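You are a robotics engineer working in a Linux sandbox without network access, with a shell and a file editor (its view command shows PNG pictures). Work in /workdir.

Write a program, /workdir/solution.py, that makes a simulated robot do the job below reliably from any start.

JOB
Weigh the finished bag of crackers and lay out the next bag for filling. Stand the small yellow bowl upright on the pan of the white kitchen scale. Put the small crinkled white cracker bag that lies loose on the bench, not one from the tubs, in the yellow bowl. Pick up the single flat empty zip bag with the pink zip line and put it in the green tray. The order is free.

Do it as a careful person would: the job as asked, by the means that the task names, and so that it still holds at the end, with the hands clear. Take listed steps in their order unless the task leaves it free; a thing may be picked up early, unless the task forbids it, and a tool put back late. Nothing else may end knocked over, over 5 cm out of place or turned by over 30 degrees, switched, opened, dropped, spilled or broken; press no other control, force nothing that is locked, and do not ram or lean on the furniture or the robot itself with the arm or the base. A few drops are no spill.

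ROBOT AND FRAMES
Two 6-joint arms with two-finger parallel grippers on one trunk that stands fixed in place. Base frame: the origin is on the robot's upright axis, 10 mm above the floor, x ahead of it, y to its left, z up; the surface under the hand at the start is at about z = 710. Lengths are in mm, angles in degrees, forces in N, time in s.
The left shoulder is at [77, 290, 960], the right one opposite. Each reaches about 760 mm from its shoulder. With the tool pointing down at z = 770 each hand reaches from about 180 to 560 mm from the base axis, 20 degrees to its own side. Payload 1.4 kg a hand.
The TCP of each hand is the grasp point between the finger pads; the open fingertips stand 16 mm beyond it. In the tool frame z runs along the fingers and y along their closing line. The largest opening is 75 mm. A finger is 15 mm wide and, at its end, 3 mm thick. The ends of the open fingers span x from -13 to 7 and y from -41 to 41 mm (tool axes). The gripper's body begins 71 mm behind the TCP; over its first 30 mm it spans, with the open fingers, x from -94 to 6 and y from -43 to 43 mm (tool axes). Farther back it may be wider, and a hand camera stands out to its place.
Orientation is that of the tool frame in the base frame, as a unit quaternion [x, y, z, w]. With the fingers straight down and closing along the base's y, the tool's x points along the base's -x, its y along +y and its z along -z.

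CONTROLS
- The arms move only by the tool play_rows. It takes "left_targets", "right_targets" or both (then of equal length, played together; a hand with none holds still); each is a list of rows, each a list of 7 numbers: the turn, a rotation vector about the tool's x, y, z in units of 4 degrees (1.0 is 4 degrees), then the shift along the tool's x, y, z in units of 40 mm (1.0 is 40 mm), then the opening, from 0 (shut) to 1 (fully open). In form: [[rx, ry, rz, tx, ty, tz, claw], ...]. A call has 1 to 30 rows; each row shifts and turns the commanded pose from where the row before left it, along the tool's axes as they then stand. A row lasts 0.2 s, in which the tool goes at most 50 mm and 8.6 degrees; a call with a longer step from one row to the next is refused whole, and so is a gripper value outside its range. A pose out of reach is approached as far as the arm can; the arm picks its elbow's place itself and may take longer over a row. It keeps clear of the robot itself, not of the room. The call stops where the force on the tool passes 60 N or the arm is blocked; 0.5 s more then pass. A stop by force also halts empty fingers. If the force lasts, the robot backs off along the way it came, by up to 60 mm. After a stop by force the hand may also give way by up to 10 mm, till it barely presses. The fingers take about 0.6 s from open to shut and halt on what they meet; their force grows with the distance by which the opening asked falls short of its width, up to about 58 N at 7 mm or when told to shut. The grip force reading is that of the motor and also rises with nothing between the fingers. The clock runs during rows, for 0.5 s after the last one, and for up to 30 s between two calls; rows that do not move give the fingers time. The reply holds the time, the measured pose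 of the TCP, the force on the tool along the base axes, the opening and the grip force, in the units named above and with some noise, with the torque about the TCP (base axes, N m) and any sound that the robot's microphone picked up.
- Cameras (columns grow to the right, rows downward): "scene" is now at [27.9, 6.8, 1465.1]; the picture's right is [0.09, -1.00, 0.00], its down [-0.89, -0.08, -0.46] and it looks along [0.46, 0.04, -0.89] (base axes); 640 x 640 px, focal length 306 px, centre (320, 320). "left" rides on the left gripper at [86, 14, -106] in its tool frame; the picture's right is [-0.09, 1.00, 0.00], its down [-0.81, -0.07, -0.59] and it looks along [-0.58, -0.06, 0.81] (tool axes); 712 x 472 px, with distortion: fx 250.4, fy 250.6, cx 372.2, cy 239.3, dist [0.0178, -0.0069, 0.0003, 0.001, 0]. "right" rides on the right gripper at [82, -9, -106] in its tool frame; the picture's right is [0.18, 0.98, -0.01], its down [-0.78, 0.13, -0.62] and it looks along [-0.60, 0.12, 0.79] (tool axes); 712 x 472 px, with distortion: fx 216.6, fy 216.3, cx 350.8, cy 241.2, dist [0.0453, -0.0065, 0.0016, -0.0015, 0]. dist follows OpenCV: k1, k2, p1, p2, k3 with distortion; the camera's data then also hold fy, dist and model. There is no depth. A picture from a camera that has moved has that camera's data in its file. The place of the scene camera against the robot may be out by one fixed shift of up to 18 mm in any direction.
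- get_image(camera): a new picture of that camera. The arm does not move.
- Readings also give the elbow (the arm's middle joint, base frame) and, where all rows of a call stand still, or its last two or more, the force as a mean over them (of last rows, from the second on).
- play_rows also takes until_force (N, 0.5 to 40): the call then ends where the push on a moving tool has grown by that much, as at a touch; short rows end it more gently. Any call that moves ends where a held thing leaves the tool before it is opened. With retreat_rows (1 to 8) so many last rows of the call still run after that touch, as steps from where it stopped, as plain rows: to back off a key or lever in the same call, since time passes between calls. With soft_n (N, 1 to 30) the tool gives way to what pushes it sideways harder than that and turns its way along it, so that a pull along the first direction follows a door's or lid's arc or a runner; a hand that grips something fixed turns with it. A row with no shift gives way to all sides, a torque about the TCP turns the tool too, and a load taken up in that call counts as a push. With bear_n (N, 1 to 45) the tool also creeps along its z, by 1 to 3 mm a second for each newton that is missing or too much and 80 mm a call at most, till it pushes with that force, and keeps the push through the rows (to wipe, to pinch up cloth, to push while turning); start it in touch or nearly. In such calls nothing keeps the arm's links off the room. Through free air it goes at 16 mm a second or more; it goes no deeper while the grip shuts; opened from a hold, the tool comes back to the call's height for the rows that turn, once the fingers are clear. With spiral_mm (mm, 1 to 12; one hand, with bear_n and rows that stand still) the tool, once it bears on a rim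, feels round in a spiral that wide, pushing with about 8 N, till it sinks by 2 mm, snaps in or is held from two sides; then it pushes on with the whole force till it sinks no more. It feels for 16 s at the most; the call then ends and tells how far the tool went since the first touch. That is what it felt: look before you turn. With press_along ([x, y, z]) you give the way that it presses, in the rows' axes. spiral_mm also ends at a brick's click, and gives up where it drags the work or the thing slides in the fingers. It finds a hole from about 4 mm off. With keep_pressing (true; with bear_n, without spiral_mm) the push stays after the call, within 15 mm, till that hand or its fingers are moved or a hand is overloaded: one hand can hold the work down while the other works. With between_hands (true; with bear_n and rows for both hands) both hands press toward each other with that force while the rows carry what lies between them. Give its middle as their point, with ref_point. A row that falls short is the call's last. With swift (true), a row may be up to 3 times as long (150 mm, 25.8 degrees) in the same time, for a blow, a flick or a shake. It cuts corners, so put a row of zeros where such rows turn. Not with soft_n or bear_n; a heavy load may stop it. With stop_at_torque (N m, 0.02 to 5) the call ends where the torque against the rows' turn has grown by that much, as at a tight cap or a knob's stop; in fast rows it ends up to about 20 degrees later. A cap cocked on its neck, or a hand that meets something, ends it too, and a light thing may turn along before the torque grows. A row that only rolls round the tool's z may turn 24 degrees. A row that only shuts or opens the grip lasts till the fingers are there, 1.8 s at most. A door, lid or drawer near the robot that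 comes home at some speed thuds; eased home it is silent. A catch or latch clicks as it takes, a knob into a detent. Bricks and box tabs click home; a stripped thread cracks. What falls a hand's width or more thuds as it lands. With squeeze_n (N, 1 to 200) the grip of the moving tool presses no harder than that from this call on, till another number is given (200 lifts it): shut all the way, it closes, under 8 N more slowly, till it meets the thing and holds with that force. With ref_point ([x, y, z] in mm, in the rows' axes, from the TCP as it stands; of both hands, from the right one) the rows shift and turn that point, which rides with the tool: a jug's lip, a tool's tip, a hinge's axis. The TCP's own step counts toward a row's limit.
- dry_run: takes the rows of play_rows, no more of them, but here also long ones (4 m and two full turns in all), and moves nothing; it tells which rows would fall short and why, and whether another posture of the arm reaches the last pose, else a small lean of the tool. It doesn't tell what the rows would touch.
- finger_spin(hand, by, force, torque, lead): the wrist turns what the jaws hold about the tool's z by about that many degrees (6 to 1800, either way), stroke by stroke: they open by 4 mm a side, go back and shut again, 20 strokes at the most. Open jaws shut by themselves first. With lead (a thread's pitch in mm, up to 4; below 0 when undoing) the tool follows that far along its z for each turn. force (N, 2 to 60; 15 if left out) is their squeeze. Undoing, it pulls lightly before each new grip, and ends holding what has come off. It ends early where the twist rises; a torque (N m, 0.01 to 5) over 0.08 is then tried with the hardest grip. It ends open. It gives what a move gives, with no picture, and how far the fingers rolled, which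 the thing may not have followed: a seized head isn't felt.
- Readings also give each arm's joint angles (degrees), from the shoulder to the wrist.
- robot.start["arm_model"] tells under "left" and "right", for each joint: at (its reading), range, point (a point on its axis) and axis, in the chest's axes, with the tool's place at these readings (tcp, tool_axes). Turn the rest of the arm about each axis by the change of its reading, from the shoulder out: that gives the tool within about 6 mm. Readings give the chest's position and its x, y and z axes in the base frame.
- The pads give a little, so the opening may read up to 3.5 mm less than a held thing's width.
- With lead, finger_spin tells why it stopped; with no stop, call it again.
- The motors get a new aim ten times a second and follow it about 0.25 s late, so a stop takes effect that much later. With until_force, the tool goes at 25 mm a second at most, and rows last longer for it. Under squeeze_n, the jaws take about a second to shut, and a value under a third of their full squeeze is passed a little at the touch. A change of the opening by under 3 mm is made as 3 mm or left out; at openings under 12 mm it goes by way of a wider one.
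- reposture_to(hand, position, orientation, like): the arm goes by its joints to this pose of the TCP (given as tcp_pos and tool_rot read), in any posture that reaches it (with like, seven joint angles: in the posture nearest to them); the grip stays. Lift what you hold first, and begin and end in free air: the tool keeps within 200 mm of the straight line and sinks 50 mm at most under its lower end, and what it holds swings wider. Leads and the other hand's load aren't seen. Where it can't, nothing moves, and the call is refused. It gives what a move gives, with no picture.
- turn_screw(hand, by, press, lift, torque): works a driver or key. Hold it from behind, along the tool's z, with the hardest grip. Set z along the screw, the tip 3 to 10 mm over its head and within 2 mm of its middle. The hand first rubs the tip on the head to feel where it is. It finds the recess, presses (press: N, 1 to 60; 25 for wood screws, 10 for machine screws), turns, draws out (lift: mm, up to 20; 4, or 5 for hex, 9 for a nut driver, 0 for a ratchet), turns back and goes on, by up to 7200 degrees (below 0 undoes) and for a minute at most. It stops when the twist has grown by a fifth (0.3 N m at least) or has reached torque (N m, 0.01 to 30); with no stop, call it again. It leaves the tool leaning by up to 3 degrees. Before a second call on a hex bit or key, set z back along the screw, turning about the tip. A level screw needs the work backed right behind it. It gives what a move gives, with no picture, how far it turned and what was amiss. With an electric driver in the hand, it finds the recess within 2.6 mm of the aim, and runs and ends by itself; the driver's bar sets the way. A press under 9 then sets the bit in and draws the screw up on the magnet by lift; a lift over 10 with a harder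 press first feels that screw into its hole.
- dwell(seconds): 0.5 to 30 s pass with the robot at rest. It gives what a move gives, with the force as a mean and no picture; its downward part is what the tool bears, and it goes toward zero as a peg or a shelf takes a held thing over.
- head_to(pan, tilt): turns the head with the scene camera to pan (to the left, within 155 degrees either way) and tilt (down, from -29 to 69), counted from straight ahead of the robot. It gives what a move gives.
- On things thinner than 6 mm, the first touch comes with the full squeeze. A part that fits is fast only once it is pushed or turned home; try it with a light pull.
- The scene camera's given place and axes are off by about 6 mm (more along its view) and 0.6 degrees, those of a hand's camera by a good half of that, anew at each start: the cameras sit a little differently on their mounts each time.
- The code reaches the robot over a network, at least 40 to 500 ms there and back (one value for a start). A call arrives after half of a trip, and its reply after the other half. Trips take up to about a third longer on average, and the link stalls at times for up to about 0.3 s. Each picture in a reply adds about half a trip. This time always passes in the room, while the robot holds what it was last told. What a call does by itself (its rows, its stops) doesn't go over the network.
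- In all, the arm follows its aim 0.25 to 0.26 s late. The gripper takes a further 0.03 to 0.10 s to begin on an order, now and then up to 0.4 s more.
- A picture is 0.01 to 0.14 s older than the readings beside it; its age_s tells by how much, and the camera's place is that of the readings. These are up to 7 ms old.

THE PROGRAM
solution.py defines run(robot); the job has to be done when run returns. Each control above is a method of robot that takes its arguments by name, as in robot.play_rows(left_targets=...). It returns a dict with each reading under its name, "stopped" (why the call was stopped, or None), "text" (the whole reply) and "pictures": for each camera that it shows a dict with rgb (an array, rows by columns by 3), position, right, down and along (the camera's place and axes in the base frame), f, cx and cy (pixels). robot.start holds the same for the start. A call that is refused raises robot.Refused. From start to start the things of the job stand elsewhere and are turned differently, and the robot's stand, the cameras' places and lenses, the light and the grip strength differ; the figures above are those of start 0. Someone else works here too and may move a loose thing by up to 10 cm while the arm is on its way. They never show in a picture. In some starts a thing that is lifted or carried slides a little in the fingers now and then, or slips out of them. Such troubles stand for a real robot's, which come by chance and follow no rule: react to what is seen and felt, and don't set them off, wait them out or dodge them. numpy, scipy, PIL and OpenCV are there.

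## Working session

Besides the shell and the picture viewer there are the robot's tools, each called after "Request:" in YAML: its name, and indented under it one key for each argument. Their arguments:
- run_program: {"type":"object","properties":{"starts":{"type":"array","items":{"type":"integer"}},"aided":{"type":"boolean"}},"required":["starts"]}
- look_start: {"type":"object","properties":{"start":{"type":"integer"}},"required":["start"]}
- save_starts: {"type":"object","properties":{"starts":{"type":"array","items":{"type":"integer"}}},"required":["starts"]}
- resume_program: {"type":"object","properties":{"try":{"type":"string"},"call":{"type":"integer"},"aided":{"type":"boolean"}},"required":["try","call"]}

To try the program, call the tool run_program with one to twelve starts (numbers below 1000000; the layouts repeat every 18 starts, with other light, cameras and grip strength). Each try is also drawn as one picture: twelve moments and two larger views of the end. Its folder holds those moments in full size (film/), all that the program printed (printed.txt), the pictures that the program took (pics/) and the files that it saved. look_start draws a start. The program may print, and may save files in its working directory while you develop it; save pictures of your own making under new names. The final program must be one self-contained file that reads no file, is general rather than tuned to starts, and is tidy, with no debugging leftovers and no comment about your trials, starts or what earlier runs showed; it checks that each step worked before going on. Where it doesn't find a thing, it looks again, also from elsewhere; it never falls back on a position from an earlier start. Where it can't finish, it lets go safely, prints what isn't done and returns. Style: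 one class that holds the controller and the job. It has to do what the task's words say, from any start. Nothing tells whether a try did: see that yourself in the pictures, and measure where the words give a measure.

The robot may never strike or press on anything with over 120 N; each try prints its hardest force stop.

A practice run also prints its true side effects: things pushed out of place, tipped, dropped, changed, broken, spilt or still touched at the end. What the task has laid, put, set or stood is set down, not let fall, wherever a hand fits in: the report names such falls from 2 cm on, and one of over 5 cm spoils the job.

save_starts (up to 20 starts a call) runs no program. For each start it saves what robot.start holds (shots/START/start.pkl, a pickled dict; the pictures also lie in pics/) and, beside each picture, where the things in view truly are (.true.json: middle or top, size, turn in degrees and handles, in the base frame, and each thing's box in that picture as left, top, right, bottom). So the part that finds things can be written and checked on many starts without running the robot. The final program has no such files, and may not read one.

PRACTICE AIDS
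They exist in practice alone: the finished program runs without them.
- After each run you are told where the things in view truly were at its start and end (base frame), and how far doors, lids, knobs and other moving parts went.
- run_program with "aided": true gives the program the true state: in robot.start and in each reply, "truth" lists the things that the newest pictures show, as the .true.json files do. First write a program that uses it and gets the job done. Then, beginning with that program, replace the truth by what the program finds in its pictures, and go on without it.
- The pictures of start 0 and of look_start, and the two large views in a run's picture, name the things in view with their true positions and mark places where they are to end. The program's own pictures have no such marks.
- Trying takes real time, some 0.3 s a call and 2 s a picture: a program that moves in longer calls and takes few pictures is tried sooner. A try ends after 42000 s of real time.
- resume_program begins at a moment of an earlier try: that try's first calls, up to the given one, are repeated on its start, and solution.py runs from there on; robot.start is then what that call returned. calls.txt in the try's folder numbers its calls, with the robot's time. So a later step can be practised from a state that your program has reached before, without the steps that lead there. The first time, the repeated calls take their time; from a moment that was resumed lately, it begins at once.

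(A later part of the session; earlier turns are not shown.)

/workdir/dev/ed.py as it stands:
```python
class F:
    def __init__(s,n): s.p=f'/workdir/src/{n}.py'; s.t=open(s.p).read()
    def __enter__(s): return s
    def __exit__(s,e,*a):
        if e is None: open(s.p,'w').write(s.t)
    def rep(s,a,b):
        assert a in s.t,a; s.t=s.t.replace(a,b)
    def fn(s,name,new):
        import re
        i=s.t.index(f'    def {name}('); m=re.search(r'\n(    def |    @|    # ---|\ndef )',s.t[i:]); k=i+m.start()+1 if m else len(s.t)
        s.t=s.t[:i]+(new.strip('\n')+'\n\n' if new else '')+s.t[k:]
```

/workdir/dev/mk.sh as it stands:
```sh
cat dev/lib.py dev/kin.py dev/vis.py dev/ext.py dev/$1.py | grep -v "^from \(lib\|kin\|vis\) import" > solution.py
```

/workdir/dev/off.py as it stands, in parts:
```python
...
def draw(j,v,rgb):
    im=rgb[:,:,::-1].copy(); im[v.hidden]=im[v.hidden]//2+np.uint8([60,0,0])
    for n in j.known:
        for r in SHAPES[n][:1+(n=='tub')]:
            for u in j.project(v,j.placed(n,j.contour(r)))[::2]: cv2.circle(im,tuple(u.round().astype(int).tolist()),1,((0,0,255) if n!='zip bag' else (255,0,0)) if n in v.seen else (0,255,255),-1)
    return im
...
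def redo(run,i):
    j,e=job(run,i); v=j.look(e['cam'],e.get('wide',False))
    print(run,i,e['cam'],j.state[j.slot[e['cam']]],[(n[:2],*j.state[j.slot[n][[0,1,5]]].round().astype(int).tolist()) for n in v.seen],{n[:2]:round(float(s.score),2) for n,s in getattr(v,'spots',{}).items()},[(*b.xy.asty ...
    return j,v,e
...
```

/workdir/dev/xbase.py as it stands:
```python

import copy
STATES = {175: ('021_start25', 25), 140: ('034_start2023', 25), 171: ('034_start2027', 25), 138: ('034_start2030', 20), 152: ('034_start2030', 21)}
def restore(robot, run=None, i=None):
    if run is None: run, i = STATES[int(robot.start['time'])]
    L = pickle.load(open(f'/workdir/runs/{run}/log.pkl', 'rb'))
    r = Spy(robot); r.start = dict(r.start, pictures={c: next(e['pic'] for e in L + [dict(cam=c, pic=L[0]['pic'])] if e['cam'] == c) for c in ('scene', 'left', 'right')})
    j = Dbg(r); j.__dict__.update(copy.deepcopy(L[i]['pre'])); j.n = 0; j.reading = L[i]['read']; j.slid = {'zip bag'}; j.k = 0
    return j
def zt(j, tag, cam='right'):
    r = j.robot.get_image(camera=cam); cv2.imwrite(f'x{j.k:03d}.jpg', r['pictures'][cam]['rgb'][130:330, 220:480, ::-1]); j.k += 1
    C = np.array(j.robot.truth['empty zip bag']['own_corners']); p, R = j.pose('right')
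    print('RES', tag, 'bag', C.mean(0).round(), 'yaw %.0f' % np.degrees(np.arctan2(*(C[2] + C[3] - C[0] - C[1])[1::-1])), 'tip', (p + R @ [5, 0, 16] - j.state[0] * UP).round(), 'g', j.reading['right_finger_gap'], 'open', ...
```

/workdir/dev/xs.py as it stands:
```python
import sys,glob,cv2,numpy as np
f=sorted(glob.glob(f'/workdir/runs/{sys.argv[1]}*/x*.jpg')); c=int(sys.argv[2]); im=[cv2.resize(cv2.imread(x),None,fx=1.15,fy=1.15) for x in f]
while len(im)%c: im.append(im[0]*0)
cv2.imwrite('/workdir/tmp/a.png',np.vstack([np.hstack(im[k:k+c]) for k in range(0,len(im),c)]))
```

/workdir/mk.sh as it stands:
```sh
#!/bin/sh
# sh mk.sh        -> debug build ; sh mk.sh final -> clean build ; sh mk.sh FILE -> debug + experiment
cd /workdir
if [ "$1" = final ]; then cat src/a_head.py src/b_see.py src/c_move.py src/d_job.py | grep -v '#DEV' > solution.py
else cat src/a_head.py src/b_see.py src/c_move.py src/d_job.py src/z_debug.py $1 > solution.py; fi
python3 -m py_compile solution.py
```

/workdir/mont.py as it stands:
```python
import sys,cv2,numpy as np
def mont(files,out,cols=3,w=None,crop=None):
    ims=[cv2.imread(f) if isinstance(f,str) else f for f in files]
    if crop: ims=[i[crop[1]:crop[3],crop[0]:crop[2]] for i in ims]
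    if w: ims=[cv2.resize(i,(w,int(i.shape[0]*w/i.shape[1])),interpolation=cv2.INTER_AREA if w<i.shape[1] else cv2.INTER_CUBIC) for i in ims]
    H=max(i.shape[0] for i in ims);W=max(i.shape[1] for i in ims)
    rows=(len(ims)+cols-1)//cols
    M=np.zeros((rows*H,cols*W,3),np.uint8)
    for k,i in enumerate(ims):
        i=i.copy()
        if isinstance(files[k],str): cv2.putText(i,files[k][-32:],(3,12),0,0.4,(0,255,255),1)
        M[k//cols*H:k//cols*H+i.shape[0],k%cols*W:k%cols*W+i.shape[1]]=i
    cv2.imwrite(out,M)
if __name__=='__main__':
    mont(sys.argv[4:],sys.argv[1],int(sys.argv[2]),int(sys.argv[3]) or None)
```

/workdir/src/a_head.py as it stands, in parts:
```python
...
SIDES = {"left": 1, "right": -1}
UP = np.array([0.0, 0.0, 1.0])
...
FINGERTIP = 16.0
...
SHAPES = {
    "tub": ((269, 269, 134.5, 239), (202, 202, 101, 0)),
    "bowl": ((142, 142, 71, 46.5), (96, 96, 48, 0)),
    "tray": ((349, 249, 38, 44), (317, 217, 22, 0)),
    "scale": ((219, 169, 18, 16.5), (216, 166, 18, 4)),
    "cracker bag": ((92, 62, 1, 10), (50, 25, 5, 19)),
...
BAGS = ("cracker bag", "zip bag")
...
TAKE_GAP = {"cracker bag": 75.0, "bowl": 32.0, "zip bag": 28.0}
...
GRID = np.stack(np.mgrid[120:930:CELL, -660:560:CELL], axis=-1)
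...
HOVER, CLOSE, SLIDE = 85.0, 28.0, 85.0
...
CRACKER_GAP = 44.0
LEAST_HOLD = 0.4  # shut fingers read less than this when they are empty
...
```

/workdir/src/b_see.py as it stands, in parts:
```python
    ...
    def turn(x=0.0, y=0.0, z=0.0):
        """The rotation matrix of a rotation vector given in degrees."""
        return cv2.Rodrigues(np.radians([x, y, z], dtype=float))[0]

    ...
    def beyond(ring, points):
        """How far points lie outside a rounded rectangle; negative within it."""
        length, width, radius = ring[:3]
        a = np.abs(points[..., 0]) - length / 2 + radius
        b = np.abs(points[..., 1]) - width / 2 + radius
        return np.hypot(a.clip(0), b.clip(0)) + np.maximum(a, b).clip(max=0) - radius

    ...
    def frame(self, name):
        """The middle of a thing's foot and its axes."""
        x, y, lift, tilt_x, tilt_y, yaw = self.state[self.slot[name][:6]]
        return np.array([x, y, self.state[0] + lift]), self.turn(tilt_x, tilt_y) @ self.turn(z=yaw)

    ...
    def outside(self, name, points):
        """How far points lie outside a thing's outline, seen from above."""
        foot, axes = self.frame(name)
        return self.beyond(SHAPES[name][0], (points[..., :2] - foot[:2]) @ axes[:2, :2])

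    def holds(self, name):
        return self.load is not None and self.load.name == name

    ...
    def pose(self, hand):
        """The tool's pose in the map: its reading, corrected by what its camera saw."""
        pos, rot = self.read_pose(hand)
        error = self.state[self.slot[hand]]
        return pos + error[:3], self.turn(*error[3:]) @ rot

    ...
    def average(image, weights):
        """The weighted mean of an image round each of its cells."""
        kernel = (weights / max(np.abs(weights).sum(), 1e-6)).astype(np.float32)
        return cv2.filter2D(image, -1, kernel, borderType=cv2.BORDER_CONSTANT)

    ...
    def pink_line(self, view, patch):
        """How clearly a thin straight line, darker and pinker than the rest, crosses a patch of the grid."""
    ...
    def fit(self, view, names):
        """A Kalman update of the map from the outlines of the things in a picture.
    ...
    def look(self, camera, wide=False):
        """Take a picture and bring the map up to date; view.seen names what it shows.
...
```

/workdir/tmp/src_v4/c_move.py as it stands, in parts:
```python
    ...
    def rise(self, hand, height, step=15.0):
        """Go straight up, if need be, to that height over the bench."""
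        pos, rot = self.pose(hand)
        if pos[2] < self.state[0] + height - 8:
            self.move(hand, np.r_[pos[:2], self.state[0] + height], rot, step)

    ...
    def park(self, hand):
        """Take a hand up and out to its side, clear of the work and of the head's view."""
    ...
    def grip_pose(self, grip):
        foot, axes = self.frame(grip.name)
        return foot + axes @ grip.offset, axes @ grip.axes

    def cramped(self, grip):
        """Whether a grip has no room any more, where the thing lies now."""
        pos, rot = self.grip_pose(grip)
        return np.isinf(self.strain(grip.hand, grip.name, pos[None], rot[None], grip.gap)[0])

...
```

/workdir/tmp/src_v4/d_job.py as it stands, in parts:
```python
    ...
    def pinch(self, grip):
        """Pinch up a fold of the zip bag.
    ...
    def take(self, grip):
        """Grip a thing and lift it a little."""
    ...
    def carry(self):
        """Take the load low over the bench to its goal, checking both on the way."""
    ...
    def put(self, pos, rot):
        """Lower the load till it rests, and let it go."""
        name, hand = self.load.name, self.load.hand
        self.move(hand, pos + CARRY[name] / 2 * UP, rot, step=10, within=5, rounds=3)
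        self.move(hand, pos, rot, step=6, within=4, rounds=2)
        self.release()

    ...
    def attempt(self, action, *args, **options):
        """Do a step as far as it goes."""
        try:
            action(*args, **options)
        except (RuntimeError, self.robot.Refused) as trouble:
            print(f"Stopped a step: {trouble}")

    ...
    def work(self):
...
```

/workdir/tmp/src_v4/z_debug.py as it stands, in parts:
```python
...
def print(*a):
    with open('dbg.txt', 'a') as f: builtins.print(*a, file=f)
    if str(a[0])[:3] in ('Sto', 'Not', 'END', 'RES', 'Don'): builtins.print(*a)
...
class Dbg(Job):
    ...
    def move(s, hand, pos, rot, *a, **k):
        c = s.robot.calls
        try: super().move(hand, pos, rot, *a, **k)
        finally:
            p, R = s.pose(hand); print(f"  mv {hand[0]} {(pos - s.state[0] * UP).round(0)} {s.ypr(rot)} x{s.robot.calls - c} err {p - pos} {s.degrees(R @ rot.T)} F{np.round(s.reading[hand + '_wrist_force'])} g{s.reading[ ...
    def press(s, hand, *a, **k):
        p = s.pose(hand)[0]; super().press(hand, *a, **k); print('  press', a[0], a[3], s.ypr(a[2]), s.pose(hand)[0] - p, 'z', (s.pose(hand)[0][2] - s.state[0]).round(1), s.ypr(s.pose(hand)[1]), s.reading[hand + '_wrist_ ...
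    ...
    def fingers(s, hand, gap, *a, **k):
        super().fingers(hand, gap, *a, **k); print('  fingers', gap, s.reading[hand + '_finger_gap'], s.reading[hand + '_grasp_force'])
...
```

Request:
resume_program:
  try: "034_start2030"
  call: 88
  aided: true

```text
start 2030: the program ran to its end; ended at 161 s after 16 calls; force stops 0; side effects: zip bag is still touched; picture: runs/045_start2030/film.png
truly, at the start (base frame, mm): small yellow bowl middle [285.0, 122.0, 749.0], turned 92.0 degrees; kitchen scale pan top [476.0, 223.0, 743.0], turned 42.0 degrees; fresh cracker bag middle [412.0, -30.0, 735.0], turned -79.0 degrees; weighing bowl top [285.0, 122.0, 729.0], turned 92.0 degrees; empty zip bag middle [449.0, -155.0, 726.0], its own corners [[411.0, -197.0, 726.0], [472.0, -207.0, 726.0], [487.0, -116.0, 725.0], [426.0, -106.0, 725.0]], 100% lying open; green tray top [618.0, -393.0, 729.0], turned -33.0 degrees; mixed cracker bag middle [549.0, 99.0, 891.0], turned -124.0 degrees; mixed cracker bag middle [535.0, 24.0, 878.0], turned -87.0 degrees; mixed cracker bag middle [547.0, 81.0, 826.0], turned -131.0 degrees; mixed cracker bag middle [571.0, 39.0, 923.0], turned 107.0 degrees; mixed cracker bag middle [594.0, 62.0, 913.0], turned -138.0 degrees; kitchen scale middle [488.0, 209.0, 734.0], turned 42.0 degrees; mixed cracker bag middle [595.0, 102.0, 865.0], turned -126.0 degrees; mixed cracker bag middle [542.0, 10.0, 828.0], turned -71.0 degrees; mixed cracker bag middle [611.0, 130.0, 913.0], turned -157.0 degrees; mixed cracker bag middle [570.0, -32.0, 905.0], turned 13.0 degrees
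truly, at the end (base frame, mm): small yellow bowl middle [477.0, 221.0, 767.0], turned 124.0 degrees; kitchen scale pan top [476.0, 223.0, 743.0], turned 42.0 degrees; fresh cracker bag middle [482.0, 217.0, 761.0]; weighing bowl top [477.0, 221.0, 747.0], turned 124.0 degrees; empty zip bag middle [457.0, -153.0, 754.0], its own corners [[424.0, -168.0, 737.0], [482.0, -181.0, 739.0], [492.0, -143.0, 740.0], [433.0, -126.0, 738.0]], 49% lying open; green tray top [618.0, -393.0, 729.0], turned -33.0 degrees; mixed cracker bag middle [559.0, -21.0, 774.0], turned -50.0 degrees; hanging edge of the table cloth middle [415.0, -301.0, 667.0], its own corners [[266.0, -142.0, 506.0], [572.0, -473.0, 679.0], [572.0, -473.0, 705.0], [257.0, -130.0, 705.0]], 37% lying open; mixed cracker bag middle [579.0, -51.0, 865.0], turned 151.0 degrees; mixed cracker bag middle [618.0, -54.0, 775.0], turned -7.0 degrees; mixed cracker bag middle [542.0, 10.0, 828.0], turned -71.0 degrees; mixed cracker bag middle [570.0, -32.0, 905.0], turned 13.0 degrees; mixed cracker bag middle [603.0, -9.0, 839.0], turned 35.0 degrees; banded zip bag bundle middle [670.0, -173.0, 757.0], turned -24.0 degrees; mixed cracker bag middle [535.0, 24.0, 878.0], turned -87.0 degrees; mixed cracker bag middle [553.0, 40.0, 759.0], turned 13.0 degrees
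truly, parts that move: kitchen scale tare button slides from 0 (shut) to 2 (open) mm: -0 at the start, -0 to -0 on the way, -0 at the end
RES over bag [ 449. -156.  726.] yaw 81 tip [ 452. -157.    6.] g 40.2 open 1.0 727.0
RES down bag [ 453. -155.  728.] yaw 81 tip [ 458. -155.   -0.] g 40.2 open 1.0 730.0
RES gap bag [ 458. -154.  726.] yaw 80 tip [ 462. -153.   -1.] g 26.2 open 0.93 740.0
RES gap bag [ 458. -154.  726.] yaw 79 tip [ 463. -154.   -1.] g 16.5 open 0.82 742.0
RES gap bag [ 461. -152.  736.] yaw 78 tip [ 465. -154.   -1.] g 1.6 open 0.6 742.0
RES up bag [ 458. -154.  738.] yaw 77 tip [ 463. -154.   33.] g 1.6 open 0.51 775.0
```

Request:
resume_program:
  try: "021_start25"
  call: 105
  aided: true

```text
start 25: the program ran to its end; ended at 200 s after 17 calls; force stops 0; side effects: zip bag is still touched; picture: runs/046_start25/film.png
truly, at the start (base frame, mm): small yellow bowl middle [379.0, 104.0, 742.0], turned -88.0 degrees; kitchen scale pan top [551.0, 192.0, 736.0], turned 28.0 degrees; fresh cracker bag middle [500.0, -50.0, 728.0], turned 65.0 degrees; weighing bowl top [379.0, 104.0, 722.0], turned -88.0 degrees; empty zip bag middle [531.0, -181.0, 719.0], its own corners [[489.0, -220.0, 719.0], [549.0, -235.0, 719.0], [572.0, -146.0, 719.0], [512.0, -131.0, 719.0]], 100% lying open; green tray top [635.0, -373.0, 722.0], turned -51.0 degrees; hanging edge of the table cloth middle [488.0, -327.0, 661.0], its own corners [[349.0, -158.0, 499.0], [633.0, -509.0, 673.0], [634.0, -508.0, 699.0], [342.0, -145.0, 699.0]], 37% lying open; mixed cracker bag middle [661.0, -68.0, 899.0], turned 9.0 degrees; mixed cracker bag middle [629.0, -10.0, 871.0], turned -91.0 degrees; mixed cracker bag middle [668.0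, -87.0, 859.0], turned 147.0 degrees; mixed cracker bag middle [666.0, 3.0, 916.0], turned 103.0 degrees; mixed cracker bag middle [650.0, -56.0, 767.0], turned -54.0 degrees; mixed cracker bag middle [706.0, -29.0, 905.0], turned -48.0 degrees; mixed cracker bag middle [695.0, -48.0, 833.0], turned 31.0 degrees; mixed cracker bag middle [647.0, 63.0, 884.0], turned -127.0 degrees; mixed cracker bag middle [735.0, -107.0, 903.0], turned 9.0 degrees
truly, at the end (base frame, mm): small yellow bowl middle [549.0, 191.0, 760.0], turned -110.0 degrees; kitchen scale pan top [551.0, 192.0, 736.0], turned 28.0 degrees; fresh cracker bag middle [549.0, 195.0, 753.0]; weighing bowl top [549.0, 191.0, 740.0], turned -110.0 degrees; empty zip bag middle [508.0, -108.0, 740.0], its own corners [[471.0, -126.0, 745.0], [514.0, -151.0, 762.0], [548.0, -88.0, 719.0], [491.0, -66.0, 722.0]], 75% lying open; green tray top [635.0, -373.0, 722.0], turned -51.0 degrees; mixed cracker bag middle [650.0, -56.0, 767.0], turned -54.0 degrees; mixed cracker bag middle [629.0, -10.0, 871.0], turned -91.0 degrees; mixed cracker bag middle [648.0, 5.0, 752.0], turned 9.0 degrees; hanging edge of the table cloth middle [488.0, -327.0, 661.0], its own corners [[349.0, -158.0, 499.0], [633.0, -509.0, 673.0], [634.0, -508.0, 699.0], [342.0, -145.0, 699.0]], 37% lying open; mixed cracker bag middle [706.0, -93.0, 768.0], turned -10.0 degrees; mixed cracker bag middle [661.0, -68.0, 899.0], turned 9.0 degrees; mixed cracker bag middle [695.0, -48.0, 833.0], turned 31.0 degrees; mixed cracker bag middle [644.0, 46.0, 819.0], turned -134.0 degrees; mixed cracker bag middle [693.0, -18.0, 793.0], turned 170.0 degrees; mixed cracker bag middle [698.0, 23.0, 770.0], turned 32.0 degrees
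truly, parts that move: kitchen scale tare button slides from 0 (shut) to 2 (open) mm: -0 at the start, -0 to -0 on the way, -0 at the end
RES over bag [ 504. -109.  719.] yaw 76 tip [ 492. -119.    6.] g 40.0 open 1.0 720.0
RES down bag [ 508. -108.  720.] yaw 76 tip [ 497. -116.    0.] g 40.0 open 1.0 722.0
RES gap bag [ 510. -102.  720.] yaw 76 tip [ 499. -118.    0.] g 25.3 open 1.0 722.0
RES gap bag [ 509. -102.  722.] yaw 78 tip [ 499. -118.   -0.] g 16.5 open 1.0 726.0
RES gap bag [ 508. -103.  727.] yaw 70 tip [ 501. -118.    0.] g 1.3 open 0.84 735.0
RES up bag [ 506. -108.  737.] yaw 66 tip [ 499. -118.   32.] g 1.3 open 0.75 763.0
```

```bash
cd /workdir && python3 dev/xs.py '04[3-6]' 6
```

```text
(no output)
```

View /workdir/tmp/a.png

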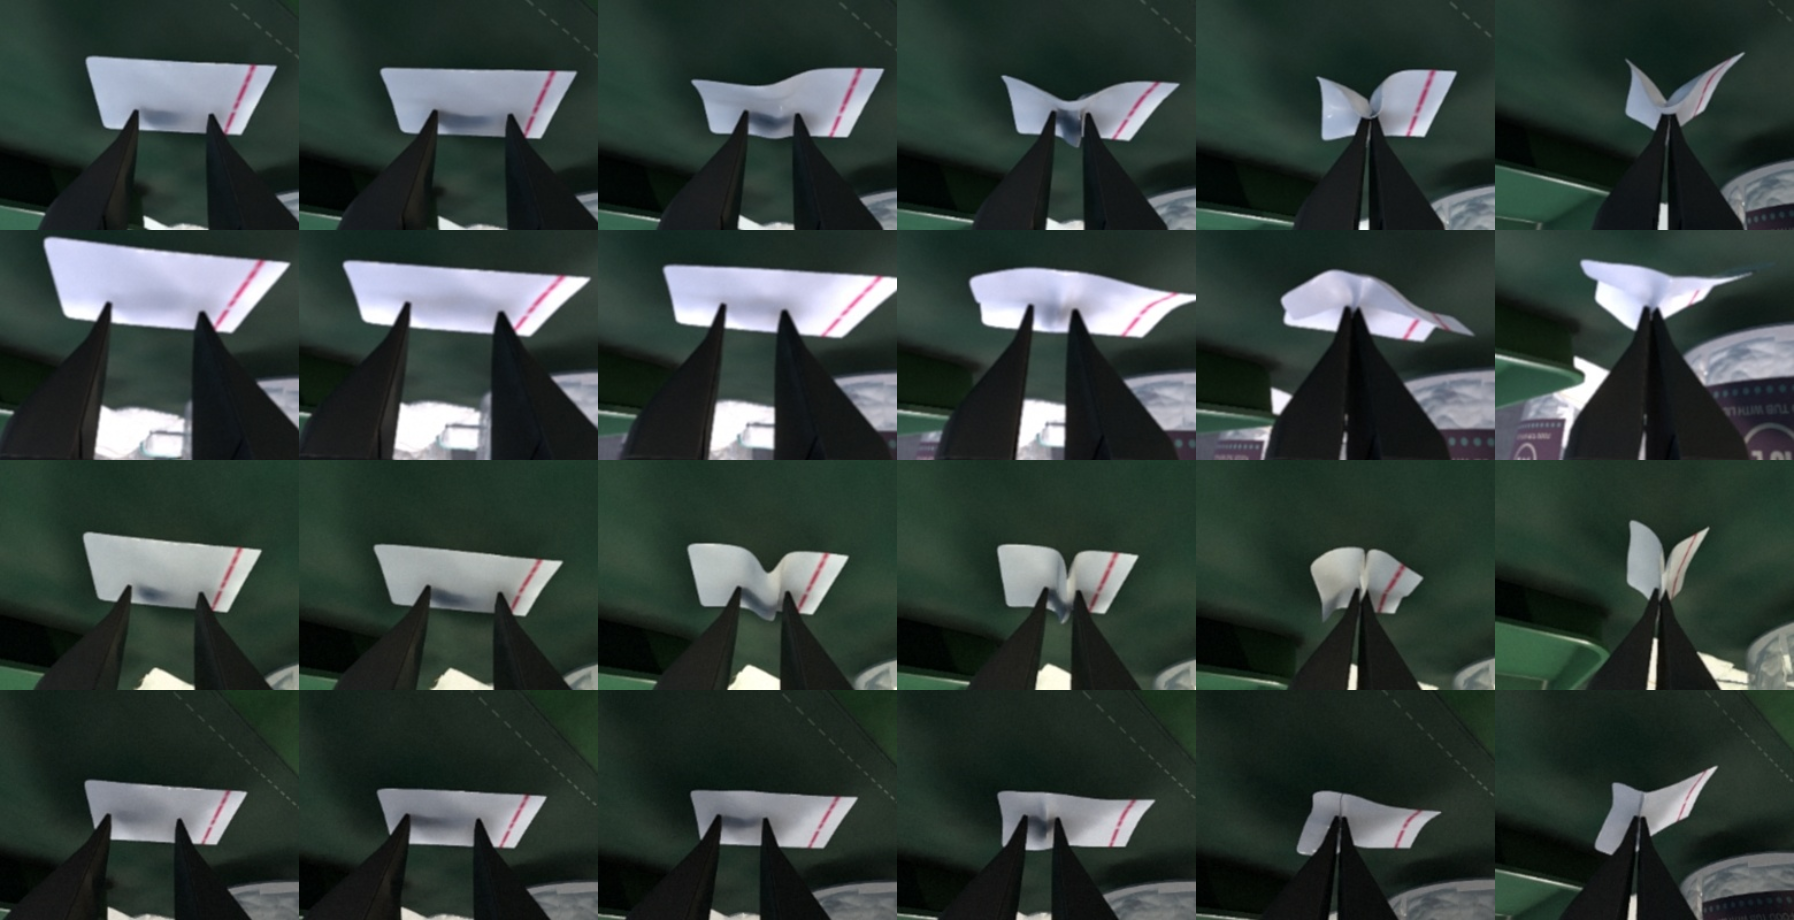

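```bash
cd /workdir
python3 - <<'E'
import re,glob,numpy as np
E=[];Fz=[]
for d in sum([glob.glob(f'/workdir/runs/{p}_*/dbg.txt') for p in '021 025 026 028 029 033 034'.split()],[]):
    if re.search('2030|2027|2023',d): continue
    for l in open(d):
        m=re.search(r'LOOK (\d+) (left|right) z\d+ e\[(.*?)\]',l)
        if m: e=np.array(m[3].split(),float); E.append((e,d.split('/')[-2],m[1]))
        m=re.search(r'mv . \[(.*?)\].* F\[(.*?)\]',l)
        if m: Fz.append((float(m[2].split()[2]),d.split('/')[-2],m[1]))
A=np.array([e[0] for e in E]); print(len(A),A.mean(0).round(1),A.std(0).round(1),A.min(0),A.max(0))
for f in (lambda e:np.linalg.norm(e[:3]),lambda e:np.linalg.norm(e[3:]),lambda e:abs(e[2])):
    b={}
    for e,r,i in E: b[r]=max(b.get(r,(0,)),(round(float(f(e)),1),i))
    print(sorted([(v,k[4:]) for k,v in b.items()])[-7:])
print(sorted(Fz)[-8:])
E
```

```text
1256 [ 0.1 -1.2 -0.7  0.3  0.2  0.5] [3.2 5.3 4.4 2.2 2.5 2.3] [-11.7 -18.1 -26.4  -5.6  -7.1  -7.3] [10.3 19.  10.9  8.2  8.7  5.1]
[((16.9, '27'), 'start2019'), ((17.6, '20'), 'start47'), ((17.6, '23'), 'start121'), ((17.7, '29'), 'start45'), ((17.9, '39'), 'start43'), ((19.1, '19'), 'start32'), ((27.2, '17'), 'start39')]
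[((7.3, '24'), 'start31'), ((7.4, '33'), 'start38'), ((8.4, '19'), 'start42'), ((8.7, '6'), 'start114'), ((8.7, '9'), 'start24'), ((8.8, '2'), 'start2022'), ((9.6, '45'), 'start39')]
[((9.2, '17'), 'start35'), ((9.6, '22'), 'start37'), ((10.0, '31'), 'start47'), ((10.1, '26'), 'start2019'), ((10.6, '27'), 'start2019'), ((10.9, '17'), 'start37'), ((26.4, '18'), 'start39')]
[(4.0, '033_start120', '333. 106.  40.'), (4.0, '033_start125', '283. 167.  54.'), (4.0, '033_start2017', '330. 122.  28.'), (4.0, '033_start2019', '351.   7.  21.'), (4.0, '034_start2019', ' 575. -270.   29.'), (4.0, '034_start2037', '303. 151. 109.'), (6.0, '026_start47', '454. 339.  60.'), (14.0, '028_start45', '317. 186.  43.')]
```

```bash
cd /workdir && grep -A8 "LOOK 15 " runs/025_start39/dbg.txt | cut -c1-170; cat > tmp/t.py <<'E'
exec(open('dev/off.py').read())
A=[]
for i in (16,17,18):
    j,v,e=redo('025_start39',i)
    A.append(cv2.resize(draw(j,v,e['pic']['rgb']),(600,400)))
cv2.imwrite('tmp/a.png',np.hstack(A))
E
ls runs/025_start39/pics | head -1; for d in runs/02[0-9]_* runs/03*; do [ -d $d/pics ] && echo $d; done | head -3
```

```text
78 LOOK 15 left z721 e[ 4.3 -3.7 -5.9  1.   5.2  0.7] zi(505,-160,174)
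  mv l [463. -69. 101.] [-84.  24. -22.] x2 err [-0.1 -0.8  0.3] [-0.2  0.3 -0.2] F[ 2. -3. -3.] g0.0
PLAN zip bag SLIDE left cost 4.9 off [ 39.4 -19.9  16.4] ypr [-90.  26. -22.] loc [ 96.  26. -22.] {'be': 37, 'cr': 19, 'tr': 23} 0.2s
  mv l [439. -99.  87.] [-90.  26. -22.] x1 err [ 1.  -1.1  8.7] [-0.5 -0.8  0.2] F[ 1. -1.  1.] g0.0
82 LOOK 16 left z721 e[  8.2   1.1 -25.8   1.1   5.4  -0.4] cr(421,-49,-76) zi(485,-147,264)
  mv l [444. -95. 101.] [-91.  27. -23.] x2 err [ 1.5 -1.5  1.4] [-0.4 -0.2 -0. ] F[-0.  0. -3.] g0.0
PLAN zip bag SLIDE left cost 3.9 off [-16.8  -6.7  16.4] ypr [-72.  26. -22.] loc [ 24.  26. -22.] {'be': 37, 'cr': 18, 'tr': 16} 0.4s
  mv l [ 442. -103.   87.] [-72.  26. -22.] x2 err [-0.6  0.6 -1. ] [-0.   0.1  0. ] F[-3.  5.  1.] g0.0
89 LOOK 17 left z721 e[  7.5  -1.7 -26.1   4.6   3.2  -0.1] cr(421,-46,-76) zi(485,-145,262)
000_left.json
runs/020_start18
runs/020_start19
runs/020_start22
```

```bash
cd /workdir && cat > tmp/e.py <<'E'
import sys; sys.path.insert(0,'dev')
from ed import F
with F('a_head') as f:
    f.rep('''"zip bag": 28.0}
''','''"zip bag": 30.0}
''')
    f.rep('''# The room that the hand''','''WIDE_PINCH = 42.0  # surer than the first pinch of the zip bag, but it leaves a larger crease
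# The room that the hand''')
    f.rep('''LEAST_SCORE = 0.27
''','''MOST_PUSH = 18.0  # the joints' friction alone reads less than this, upward
MOST_ERROR = np.array([20, 24, 15, 11, 11, 11])  # of a camera's read place and turn
LEAST_SCORE = 0.27
''')
    f.rep('''        self.load = None
        self.slid''','''        self.take_gap = dict(TAKE_GAP)
        self.load = None
        self.slid''')
with F('b_see') as f:
    f.rep('''    def read_pose(''','''    def creased(self, name):
        """Whether a thing has lost its outline: the zip bag has, once it was pinched."""
        return name == "zip bag" and name in self.handled

    def read_pose(''')
    f.rep('''        ring, spots = SHAPES["zip bag"][0], []
''','''        if self.creased("zip bag"):
            inner = np.where(self.outside("zip bag", GRID) < 150, inner.clip(0), inner)
        ring, spots = SHAPES["zip bag"][0], []
''')
    f.rep('''            spot.pink = self.pink_line(view, taken & white)
''','''            spot.pink = self.pink_line(view, taken & white)
            spot.middle = np.average(GRID[taken], 0, inner[taken].clip(1e-6))
''')
    f.rep('''        for name, spot in found.items():
''','''        for name, spot in found.items():
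            if self.creased(name):
                spot.xy, spot.yaw = spot.middle, spot.yaw if view.wide else self.state[self.slot[name][5]]
''')
    f.rep('''            if name in self.known and not self.holds(name):
                colour''','''            if name in self.known and not self.holds(name) and not self.creased(name):
                colour''')
    f.rep('''            self.fit(view, [name for name in view.seen
                            if name not in BAGS or self.state[self.slot[name][2]] < 3])
''','''            self.fit(view, [name for name in view.seen
                            if name not in BAGS or self.state[self.slot[name][2]] < 3 and not self.creased(name)])
            self.state[self.slot[camera]] = self.state[self.slot[camera]].clip(-MOST_ERROR, MOST_ERROR)
''')
with F('c_move') as f:
    f.rep('''                return
        if np.linalg.norm(pos - here) > within + 12:''','''                return
            if self.reading[f"{hand}_wrist_force"][2] > MOST_PUSH:
                break
        if np.linalg.norm(pos - here) > within + 12:''')
    f.rep('''                yield cost, [along, across, 1] - rot @ [5, 0, FINGERTIP], rot
''','''                tips = [along, across] + np.outer((-0.5, 0.5), rot[:2, 1]) * self.take_gap[name]
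                if self.beyond(SHAPES[name][0], tips).max() < -4:
                    yield cost, [along, across, 1] - rot @ [5, 0, FINGERTIP], rot
''')
    f.rep('gap = 0.0 if slide else TAKE_GAP[name]','gap = 0.0 if slide else self.take_gap[name]')
with F('d_job') as f:
    f.fn('pinch','''    def pinch(self, grip):
        """Pinch up a fold of the zip bag; after a miss, a wider one nearer its middle.

        If only one fingertip bears on the film, it pushes the bag away under the other one;
        that one is then tilted down for the next try.
        """
        name, hand = grip.name, grip.hand
        self.take_gap[name] = grip.gap = WIDE_PINCH
        for force in (7, 8, 10, 10):
            pos, rot = self.grip_pose(grip)
            self.move(hand, pos + 5 * UP, rot, step=8, within=1.5, rounds=4)
            self.press(hand, force, pos, rot, 0)
            if self.reading[f"{hand}_finger_gap"] > LEAST_HOLD:
                return
            if name in self.look(hand).seen:
                pushed = (self.grip_pose(grip)[0] - self.pose(hand)[0]) @ rot[:, 1]
                grip.axes = grip.axes @ self.turn(x=np.clip(pushed / 6, -2, 2))
            grip.offset = grip.offset * [0.5, 0.5, 1]
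            self.rise(hand, CLOSE + FINGERTIP, step=8)
            self.fingers(hand, grip.gap)
            if name not in self.look(hand).seen or self.cramped(grip):
                break
        raise RuntimeError(f"the {name} could not be pinched")
''')
    f.fn('take','''    def take(self, grip):
        """Grip a thing and lift it a little."""
        name, hand = grip.name, grip.hand
        self.handled.add(name)
        if name == "zip bag":
            self.pinch(grip)
        else:
            self.move(hand, *self.grip_pose(grip), step=8, within=2, rounds=4)
        self.load, grip.home = grip, self.frame(name)[0]
        if name == "cracker bag":
            self.fingers(hand, CRACKER_GAP, stages=3)
            self.cov[self.slot[name][6:], self.slot[name][6:]] += 10 ** 2
            self.rough[name] = 3.0
        elif name == "bowl":
            self.fingers(hand, 0, squeeze=25)
        self.rise(hand, grip.offset[2] + 28, step=8)
''')
E
python3 tmp/e.py; grep -h "scene z" runs/0[23]*/dbg.txt | grep -o "e\[[^]]*\]" | tr -d 'e[]' | python3 -c "
import sys,numpy as np
A=np.array([l.split() for l in sys.stdin],float); print(A.min(0),A.max(0))"
cat > tmp/xw.py <<'E'
def run(robot):
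    j = restore(robot); j.prepare = lambda: None
    if int(robot.start['time']) == 152:
        j.handled.add('zip bag'); j.take_gap['zip bag'] = WIDE_PINCH
    else:
        g = j.tried[-1]; j.look(g.hand)
        def rest(): j.take(g); j.put(*j.carry())
        j.attempt(rest)
        if j.load: j.attempt(j.let_go)
    j.park('right')
    try: j.work()
    finally: pickle.dump(j.log, open('log.pkl', 'wb'))
E
cat dev/xbase.py tmp/xw.py > tmp/x1.py; sh mk.sh tmp/x1.py
```

```text
[ -9.5 -21.3 -18.2  -1.2  -0.6  -0.6] [14.2 14.7 11.   1.   1.1  0.5]
```

```bash
cd /workdir && cat > tmp/e.py <<'E'
import sys; sys.path.insert(0,'dev')
from ed import F
with F('a_head') as f:
    f.rep("# of a camera's read place and turn","# of a hand's read place and turn")
with F('b_see') as f:
    f.rep('''            self.state[self.slot[camera]] = self.state[self.slot[camera]].clip(-MOST_ERROR, MOST_ERROR)
''','''            if camera in SIDES:
                self.state[self.slot[camera]] = self.state[self.slot[camera]].clip(-MOST_ERROR, MOST_ERROR)
''')
E
python3 tmp/e.py; sh mk.sh tmp/x1.py
```

```text
(no output)
```

Request:
resume_program:
  try: "034_start2030"
  call: 94
  aided: true

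```text
start 2030: the program crashed; ended at 234 s after 44 calls; force stops 0; side effects: none; picture: runs/047_start2030/film.png
truly, at the start (base frame, mm): small yellow bowl middle [285.0, 122.0, 749.0], turned 92.0 degrees; kitchen scale pan top [476.0, 223.0, 743.0], turned 42.0 degrees; fresh cracker bag middle [412.0, -30.0, 735.0], turned -79.0 degrees; weighing bowl top [285.0, 122.0, 729.0], turned 92.0 degrees; empty zip bag middle [449.0, -155.0, 726.0], its own corners [[411.0, -197.0, 726.0], [472.0, -207.0, 726.0], [487.0, -116.0, 725.0], [426.0, -106.0, 725.0]], 100% lying open; green tray top [618.0, -393.0, 729.0], turned -33.0 degrees; mixed cracker bag middle [549.0, 99.0, 891.0], turned -124.0 degrees; mixed cracker bag middle [535.0, 24.0, 878.0], turned -87.0 degrees; mixed cracker bag middle [547.0, 81.0, 826.0], turned -131.0 degrees; mixed cracker bag middle [571.0, 39.0, 923.0], turned 107.0 degrees; mixed cracker bag middle [594.0, 62.0, 913.0], turned -138.0 degrees; kitchen scale middle [488.0, 209.0, 734.0], turned 42.0 degrees; mixed cracker bag middle [595.0, 102.0, 865.0], turned -126.0 degrees; mixed cracker bag middle [542.0, 10.0, 828.0], turned -71.0 degrees; mixed cracker bag middle [611.0, 130.0, 913.0], turned -157.0 degrees; mixed cracker bag middle [570.0, -32.0, 905.0], turned 13.0 degrees
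truly, at the end (base frame, mm): small yellow bowl middle [477.0, 221.0, 767.0], turned 124.0 degrees; kitchen scale pan top [476.0, 223.0, 743.0], turned 42.0 degrees; fresh cracker bag middle [482.0, 217.0, 761.0]; weighing bowl top [477.0, 221.0, 747.0], turned 124.0 degrees; empty zip bag middle [621.0, -394.0, 736.0], its own corners [[588.0, -418.0, 737.0], [641.0, -422.0, 729.0], [656.0, -381.0, 731.0], [613.0, -356.0, 746.0]], 53% lying open; green tray top [618.0, -393.0, 729.0], turned -33.0 degrees; hanging edge of the table cloth middle [415.0, -301.0, 667.0], its own corners [[266.0, -142.0, 506.0], [572.0, -473.0, 679.0], [572.0, -473.0, 705.0], [257.0, -130.0, 705.0]], 37% lying open; kitchen scale middle [488.0, 209.0, 734.0], turned 42.0 degrees; green tray middle [618.0, -393.0, 747.0], turned -33.0 degrees
Traceback (most recent call last):
  File "solution.py", line 1292, in run
    finally: pickle.dump(j.log, open('log.pkl', 'wb'))
             ~~~~~~~~~~~^^^^^^^^^^^^^^^^^^^^^^^^^^^^^^
AttributeError: Can't get local object 'run.<locals>.<lambda>'
```

Request:
resume_program:
  try: "034_start2030"
  call: 88
  aided: true

```text
start 2030: the program crashed; ended at 202 s after 35 calls; force stops 0; side effects: none; picture: runs/048_start2030/film.png
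truly, at the start (base frame, mm): small yellow bowl middle [285.0, 122.0, 749.0], turned 92.0 degrees; kitchen scale pan top [476.0, 223.0, 743.0], turned 42.0 degrees; fresh cracker bag middle [412.0, -30.0, 735.0], turned -79.0 degrees; weighing bowl top [285.0, 122.0, 729.0], turned 92.0 degrees; empty zip bag middle [449.0, -155.0, 726.0], its own corners [[411.0, -197.0, 726.0], [472.0, -207.0, 726.0], [487.0, -116.0, 725.0], [426.0, -106.0, 725.0]], 100% lying open; green tray top [618.0, -393.0, 729.0], turned -33.0 degrees; mixed cracker bag middle [549.0, 99.0, 891.0], turned -124.0 degrees; mixed cracker bag middle [535.0, 24.0, 878.0], turned -87.0 degrees; mixed cracker bag middle [547.0, 81.0, 826.0], turned -131.0 degrees; mixed cracker bag middle [571.0, 39.0, 923.0], turned 107.0 degrees; mixed cracker bag middle [594.0, 62.0, 913.0], turned -138.0 degrees; kitchen scale middle [488.0, 209.0, 734.0], turned 42.0 degrees; mixed cracker bag middle [595.0, 102.0, 865.0], turned -126.0 degrees; mixed cracker bag middle [542.0, 10.0, 828.0], turned -71.0 degrees; mixed cracker bag middle [611.0, 130.0, 913.0], turned -157.0 degrees; mixed cracker bag middle [570.0, -32.0, 905.0], turned 13.0 degrees
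truly, at the end (base frame, mm): small yellow bowl middle [477.0, 221.0, 767.0], turned 124.0 degrees; kitchen scale pan top [476.0, 223.0, 743.0], turned 42.0 degrees; fresh cracker bag middle [482.0, 217.0, 761.0]; weighing bowl top [477.0, 221.0, 747.0], turned 124.0 degrees; empty zip bag middle [620.0, -395.0, 734.0], its own corners [[581.0, -422.0, 742.0], [633.0, -441.0, 738.0], [661.0, -374.0, 729.0], [613.0, -354.0, 752.0]], 77% lying open; green tray top [618.0, -393.0, 729.0], turned -33.0 degrees; hanging edge of the table cloth middle [415.0, -301.0, 667.0], its own corners [[266.0, -142.0, 506.0], [572.0, -473.0, 679.0], [572.0, -473.0, 705.0], [257.0, -130.0, 705.0]], 37% lying open; kitchen scale middle [488.0, 209.0, 734.0], turned 42.0 degrees; green tray middle [618.0, -393.0, 747.0], turned -33.0 degrees
Traceback (most recent call last):
  File "solution.py", line 1292, in run
    finally: pickle.dump(j.log, open('log.pkl', 'wb'))
             ~~~~~~~~~~~^^^^^^^^^^^^^^^^^^^^^^^^^^^^^^
AttributeError: Can't get local object 'run.<locals>.<lambda>'
```

Request:
resume_program:
  try: "034_start2027"
  call: 108
  aided: true

```text
start 2027: the program crashed; ended at 219 s after 29 calls; force stops 0; side effects: none; picture: runs/049_start2027/film.png
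truly, at the start (base frame, mm): small yellow bowl middle [313.0, 162.0, 742.0], turned 155.0 degrees; kitchen scale pan top [472.0, 290.0, 737.0], turned 56.0 degrees; fresh cracker bag middle [432.0, -1.0, 728.0], turned 55.0 degrees; weighing bowl top [313.0, 162.0, 723.0], turned 155.0 degrees; empty zip bag middle [521.0, -95.0, 719.0], its own corners [[486.0, -140.0, 719.0], [547.0, -145.0, 719.0], [556.0, -54.0, 719.0], [494.0, -49.0, 719.0]], 100% lying open; green tray top [655.0, -267.0, 723.0], turned -42.0 degrees; mixed cracker bag middle [595.0, 166.0, 884.0], turned -118.0 degrees; mixed cracker bag middle [589.0, 90.0, 871.0], turned -82.0 degrees; mixed cracker bag middle [595.0, 148.0, 819.0], turned -125.0 degrees; mixed cracker bag middle [623.0, 109.0, 916.0], turned 113.0 degrees; kitchen scale middle [487.0, 280.0, 728.0], turned 56.0 degrees; mixed cracker bag middle [597.0, 77.0, 821.0], turned -65.0 degrees; mixed cracker bag middle [643.0, 134.0, 907.0], turned -132.0 degrees; mixed cracker bag middle [630.0, 38.0, 899.0], turned 19.0 degrees; mixed cracker bag middle [641.0, 20.0, 859.0], turned 156.0 degrees; hanging edge of the table cloth middle [503.0, -246.0, 661.0], its own corners [[338.0, -103.0, 499.0], [677.0, -401.0, 673.0], [677.0, -400.0, 699.0], [328.0, -91.0, 699.0]], 37% lying open
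truly, at the end (base frame, mm): small yellow bowl middle [476.0, 286.0, 760.0], turned -162.0 degrees; kitchen scale pan top [472.0, 290.0, 737.0], turned 56.0 degrees; fresh cracker bag middle [473.0, 276.0, 756.0]; weighing bowl top [476.0, 286.0, 741.0], turned -162.0 degrees; empty zip bag middle [582.0, -203.0, 726.0], its own corners [[555.0, -240.0, 745.0], [608.0, -245.0, 725.0], [614.0, -167.0, 724.0], [552.0, -163.0, 723.0]], 88% lying open; green tray top [655.0, -267.0, 723.0], turned -42.0 degrees; kitchen scale middle [487.0, 280.0, 728.0], turned 56.0 degrees; kitchen scale tare button middle [589.0, 278.0, 738.0], slid to -0.0 (shut 0.0, open 2.0)
truly, parts that move: kitchen scale tare button slides from 0 (shut) to 2 (open) mm: -0 at the start, -0 to -0 on the way, -0 at the end
Traceback (most recent call last):
  File "solution.py", line 1292, in run
    finally: pickle.dump(j.log, open('log.pkl', 'wb'))
             ~~~~~~~~~~~^^^^^^^^^^^^^^^^^^^^^^^^^^^^^^
AttributeError: Can't get local object 'run.<locals>.<lambda>'
```

```bash
cd /workdir && for d in runs/04[789]_*; do echo $d; grep -E "LOOK|press|PLAN|Stop|Not" $d/dbg.txt | sed -E 's/ (bo|tu|sc|tr|cr)\([^)]*\)//g' | cut -c1-130; done
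```

```text
runs/047_start2030
160 LOOK 0 scene z723 e[ 5.8 -7.1 -0.4 -0.   0.3  0.1] zi(448,-165,80)
PLAN zip bag right cost 4.3 off [ 0.   0.8 17.7] ypr [-10.  20.  -0.] loc [-90.  20.  -0.] {'be': 56, 'tr': 43, 'tu': 55} 3.2s
168 LOOK 1 right z723 e[-1.5  3.8  1.1 -1.  -3.3  5.2] zi(447,-165,80)
172 LOOK 2 right z723 e[-1.5  3.8  1.1 -1.  -3.3  5.2] zi(446,-166,80)
  press 7 0 [-10.  20.  -0.] [ 9.7  3.2 -5.9] z 16.1 [-10.  22.  -1.] [-4.0, -1.5, 10.0] g 1.9
192 LOOK 3 scene z723 e[ 5.7 -7.  -0.3 -0.1  0.3  0.1]
192 LOOK 4 right z723 e[-1.6  3.9  1.2 -1.  -3.3  5.1]
202 LOOK 5 scene z723 e[ 5.7 -6.7 -0.2 -0.1  0.3  0.1]
202 LOOK 6 right z723 e[-1.6  3.9  1.2 -1.  -3.3  5.1]
208 LOOK 7 scene z723 e[ 5.7 -6.4 -0.  -0.1  0.3  0.1]
208 LOOK 8 right z723 e[-1.6  3.8  1.3 -1.  -3.2  5.1]
214 LOOK 9 scene z723 e[ 5.7 -6.1  0.1 -0.1  0.3  0.1]
214 LOOK 10 right z723 e[-1.6  3.7  1.3 -1.  -3.2  5.1]
234 LOOK 11 scene z722 e[ 5.7 -5.7  0.2 -0.2  0.3  0.1] zi(630,-401,70 h4 t0,0)
runs/048_start2030
138 LOOK 0 right z723 e[-0.2  3.5  0.8 -0.7 -3.2  5.6] zi(451,-157,81)
  press 7 0 [-9. 20.  0.] [ 7.9  3.  -6.9] z 16.0 [-9. 22. -1.] [-1.2, -0.8, 10.4] g 1.4
160 LOOK 1 scene z723 e[ 5.8 -7.1 -0.4 -0.   0.3  0.1]
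160 LOOK 2 right z723 e[-0.1  3.4  0.8 -0.7 -3.2  5.6]
171 LOOK 3 scene z723 e[ 5.7 -7.  -0.3 -0.1  0.3  0.1]
171 LOOK 4 right z723 e[-0.1  3.3  0.9 -0.7 -3.2  5.6]
177 LOOK 5 scene z723 e[ 5.7 -6.7 -0.2 -0.1  0.3  0.1]
177 LOOK 6 right z723 e[-0.   3.2  0.9 -0.7 -3.2  5.6]
183 LOOK 7 scene z723 e[ 5.7 -6.4 -0.  -0.1  0.3  0.1]
183 LOOK 8 right z723 e[-0.   3.1  0.9 -0.7 -3.2  5.6]
201 LOOK 9 scene z723 e[ 5.6 -6.1  0.1 -0.1  0.3  0.1] zi(629,-406,70 h4 t0,0)
runs/049_start2027
171 LOOK 0 right z719 e[-3.5 -7.3 -0.8  1.   0.2 -0.8] zi(463,-51,83)
  press 7 0 [-7. 20.  0.] [11.2  5.5 -5.1] z 16.9 [-6. 22. -1.] [-0.7, -0.5, 9.9] g 1.4
186 LOOK 1 scene z719 e[1.3 5.4 2.1 0.3 0.3 0.2]
186 LOOK 2 right z719 e[-3.5 -7.3 -0.8  1.   0.2 -0.8]
195 LOOK 3 scene z719 e[1.3 5.6 2.3 0.3 0.3 0.2]
195 LOOK 4 right z719 e[-3.5 -7.4 -0.9  1.   0.2 -0.8]
201 LOOK 5 scene z719 e[1.3 5.9 2.5 0.3 0.3 0.2]
201 LOOK 6 right z719 e[-3.5 -7.4 -0.9  1.   0.2 -0.8]
218 LOOK 7 scene z719 e[1.4 6.2 2.7 0.2 0.3 0.2] zi(583,-207,100 h4 t0,0)
```

```bash
cd /workdir && cat > tmp/xw.py <<'E'
Dbg.prepare = lambda s: None
def run(robot):
    j = restore(robot)
    g = j.tried[-1]; j.look(g.hand); g.axes = g.axes @ j.turn(x=4 if int(robot.start['time']) == 171 else -4)
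    def rest(): j.take(g); j.put(*j.carry())
    j.attempt(rest)
    if j.load: j.attempt(j.let_go)
    j.park('right')
    try: j.work()
    finally: pickle.dump(j.log, open('log.pkl', 'wb'))
E
cat dev/xbase.py tmp/xw.py > tmp/x1.py; sh mk.sh tmp/x1.py
```

```text
(no output)
```

Request:
resume_program:
  try: "034_start2027"
  call: 108

```text
start 2027: the program ran to its end; ended at 246 s after 40 calls; force stops 0; side effects: none; picture: runs/050_start2027/film.png
truly, at the start (base frame, mm): small yellow bowl middle [313.0, 162.0, 742.0], turned 155.0 degrees; kitchen scale pan top [472.0, 290.0, 737.0], turned 56.0 degrees; fresh cracker bag middle [432.0, -1.0, 728.0], turned 55.0 degrees; weighing bowl top [313.0, 162.0, 723.0], turned 155.0 degrees; empty zip bag middle [521.0, -95.0, 719.0], its own corners [[486.0, -140.0, 719.0], [547.0, -145.0, 719.0], [556.0, -54.0, 719.0], [494.0, -49.0, 719.0]], 100% lying open; green tray top [655.0, -267.0, 723.0], turned -42.0 degrees; mixed cracker bag middle [595.0, 166.0, 884.0], turned -118.0 degrees; mixed cracker bag middle [589.0, 90.0, 871.0], turned -82.0 degrees; mixed cracker bag middle [595.0, 148.0, 819.0], turned -125.0 degrees; mixed cracker bag middle [623.0, 109.0, 916.0], turned 113.0 degrees; kitchen scale middle [487.0, 280.0, 728.0], turned 56.0 degrees; mixed cracker bag middle [597.0, 77.0, 821.0], turned -65.0 degrees; mixed cracker bag middle [643.0, 134.0, 907.0], turned -132.0 degrees; mixed cracker bag middle [630.0, 38.0, 899.0], turned 19.0 degrees; mixed cracker bag middle [641.0, 20.0, 859.0], turned 156.0 degrees; hanging edge of the table cloth middle [503.0, -246.0, 661.0], its own corners [[338.0, -103.0, 499.0], [677.0, -401.0, 673.0], [677.0, -400.0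, 699.0], [328.0, -91.0, 699.0]], 37% lying open
truly, at the end (base frame, mm): small yellow bowl middle [476.0, 286.0, 760.0], turned -162.0 degrees; kitchen scale pan top [472.0, 290.0, 737.0], turned 56.0 degrees; fresh cracker bag middle [473.0, 276.0, 756.0]; weighing bowl top [476.0, 286.0, 741.0], turned -162.0 degrees; empty zip bag middle [579.0, -209.0, 728.0], its own corners [[557.0, -253.0, 725.0], [616.0, -239.0, 724.0], [605.0, -175.0, 723.0], [544.0, -176.0, 725.0]], 84% lying open; green tray top [655.0, -267.0, 723.0], turned -42.0 degrees; kitchen scale middle [487.0, 280.0, 728.0], turned 56.0 degrees; kitchen scale tare button middle [589.0, 278.0, 738.0], slid to -0.0 (shut 0.0, open 2.0)
truly, parts that move: kitchen scale tare button slides from 0 (shut) to 2 (open) mm: -0 at the start, -0 to -0 on the way, -0 at the end
```

Request:
resume_program:
  try: "034_start2023"
  call: 87

```text
start 2023: the program ran to its end; ended at 386 s after 146 calls; force stops 0; side effects: none; picture: runs/051_start2023/film.png
truly, at the start (base frame, mm): small yellow bowl middle [379.0, 104.0, 742.0], turned -88.0 degrees; kitchen scale pan top [551.0, 192.0, 736.0], turned 28.0 degrees; fresh cracker bag middle [500.0, -50.0, 728.0], turned 65.0 degrees; weighing bowl top [379.0, 104.0, 722.0], turned -88.0 degrees; empty zip bag middle [531.0, -181.0, 719.0], its own corners [[489.0, -220.0, 719.0], [549.0, -235.0, 719.0], [572.0, -146.0, 719.0], [512.0, -131.0, 719.0]], 100% lying open; green tray top [635.0, -373.0, 722.0], turned -51.0 degrees; hanging edge of the table cloth middle [488.0, -327.0, 661.0], its own corners [[349.0, -158.0, 499.0], [633.0, -509.0, 673.0], [634.0, -508.0, 699.0], [342.0, -145.0, 699.0]],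 37% lying open; mixed cracker bag middle [661.0, -68.0, 899.0], turned 9.0 degrees; mixed cracker bag middle [668.0, -87.0, 859.0], turned 147.0 degrees; mixed cracker bag middle [629.0, -10.0, 871.0], turned -91.0 degrees; mixed cracker bag middle [647.0, 63.0, 884.0], turned -127.0 degrees; kitchen scale middle [560.0, 176.0, 727.0], turned 28.0 degrees; mixed cracker bag middle [666.0, 3.0, 916.0], turned 103.0 degrees; mixed cracker bag middle [644.0, 46.0, 819.0], turned -134.0 degrees; mixed cracker bag middle [650.0, -56.0, 767.0], turned -54.0 degrees; mixed cracker bag middle [690.0, 24.0, 907.0], turned -141.0 degrees
truly, at the end (base frame, mm): small yellow bowl middle [550.0, 195.0, 760.0], turned -76.0 degrees; kitchen scale pan top [551.0, 192.0, 736.0], turned 28.0 degrees; fresh cracker bag middle [548.0, 188.0, 754.0]; weighing bowl top [550.0, 195.0, 740.0], turned -76.0 degrees; empty zip bag middle [623.0, -367.0, 727.0], its own corners [[572.0, -383.0, 735.0], [618.0, -410.0, 732.0], [674.0, -361.0, 723.0], [634.0, -317.0, 736.0]], 89% lying open; green tray top [635.0, -373.0, 722.0], turned -51.0 degrees; hanging edge of the table cloth middle [488.0, -327.0, 661.0], its own corners [[349.0, -158.0, 499.0], [633.0, -509.0, 673.0], [634.0, -508.0, 699.0], [342.0, -145.0, 699.0]], 37% lying open
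```

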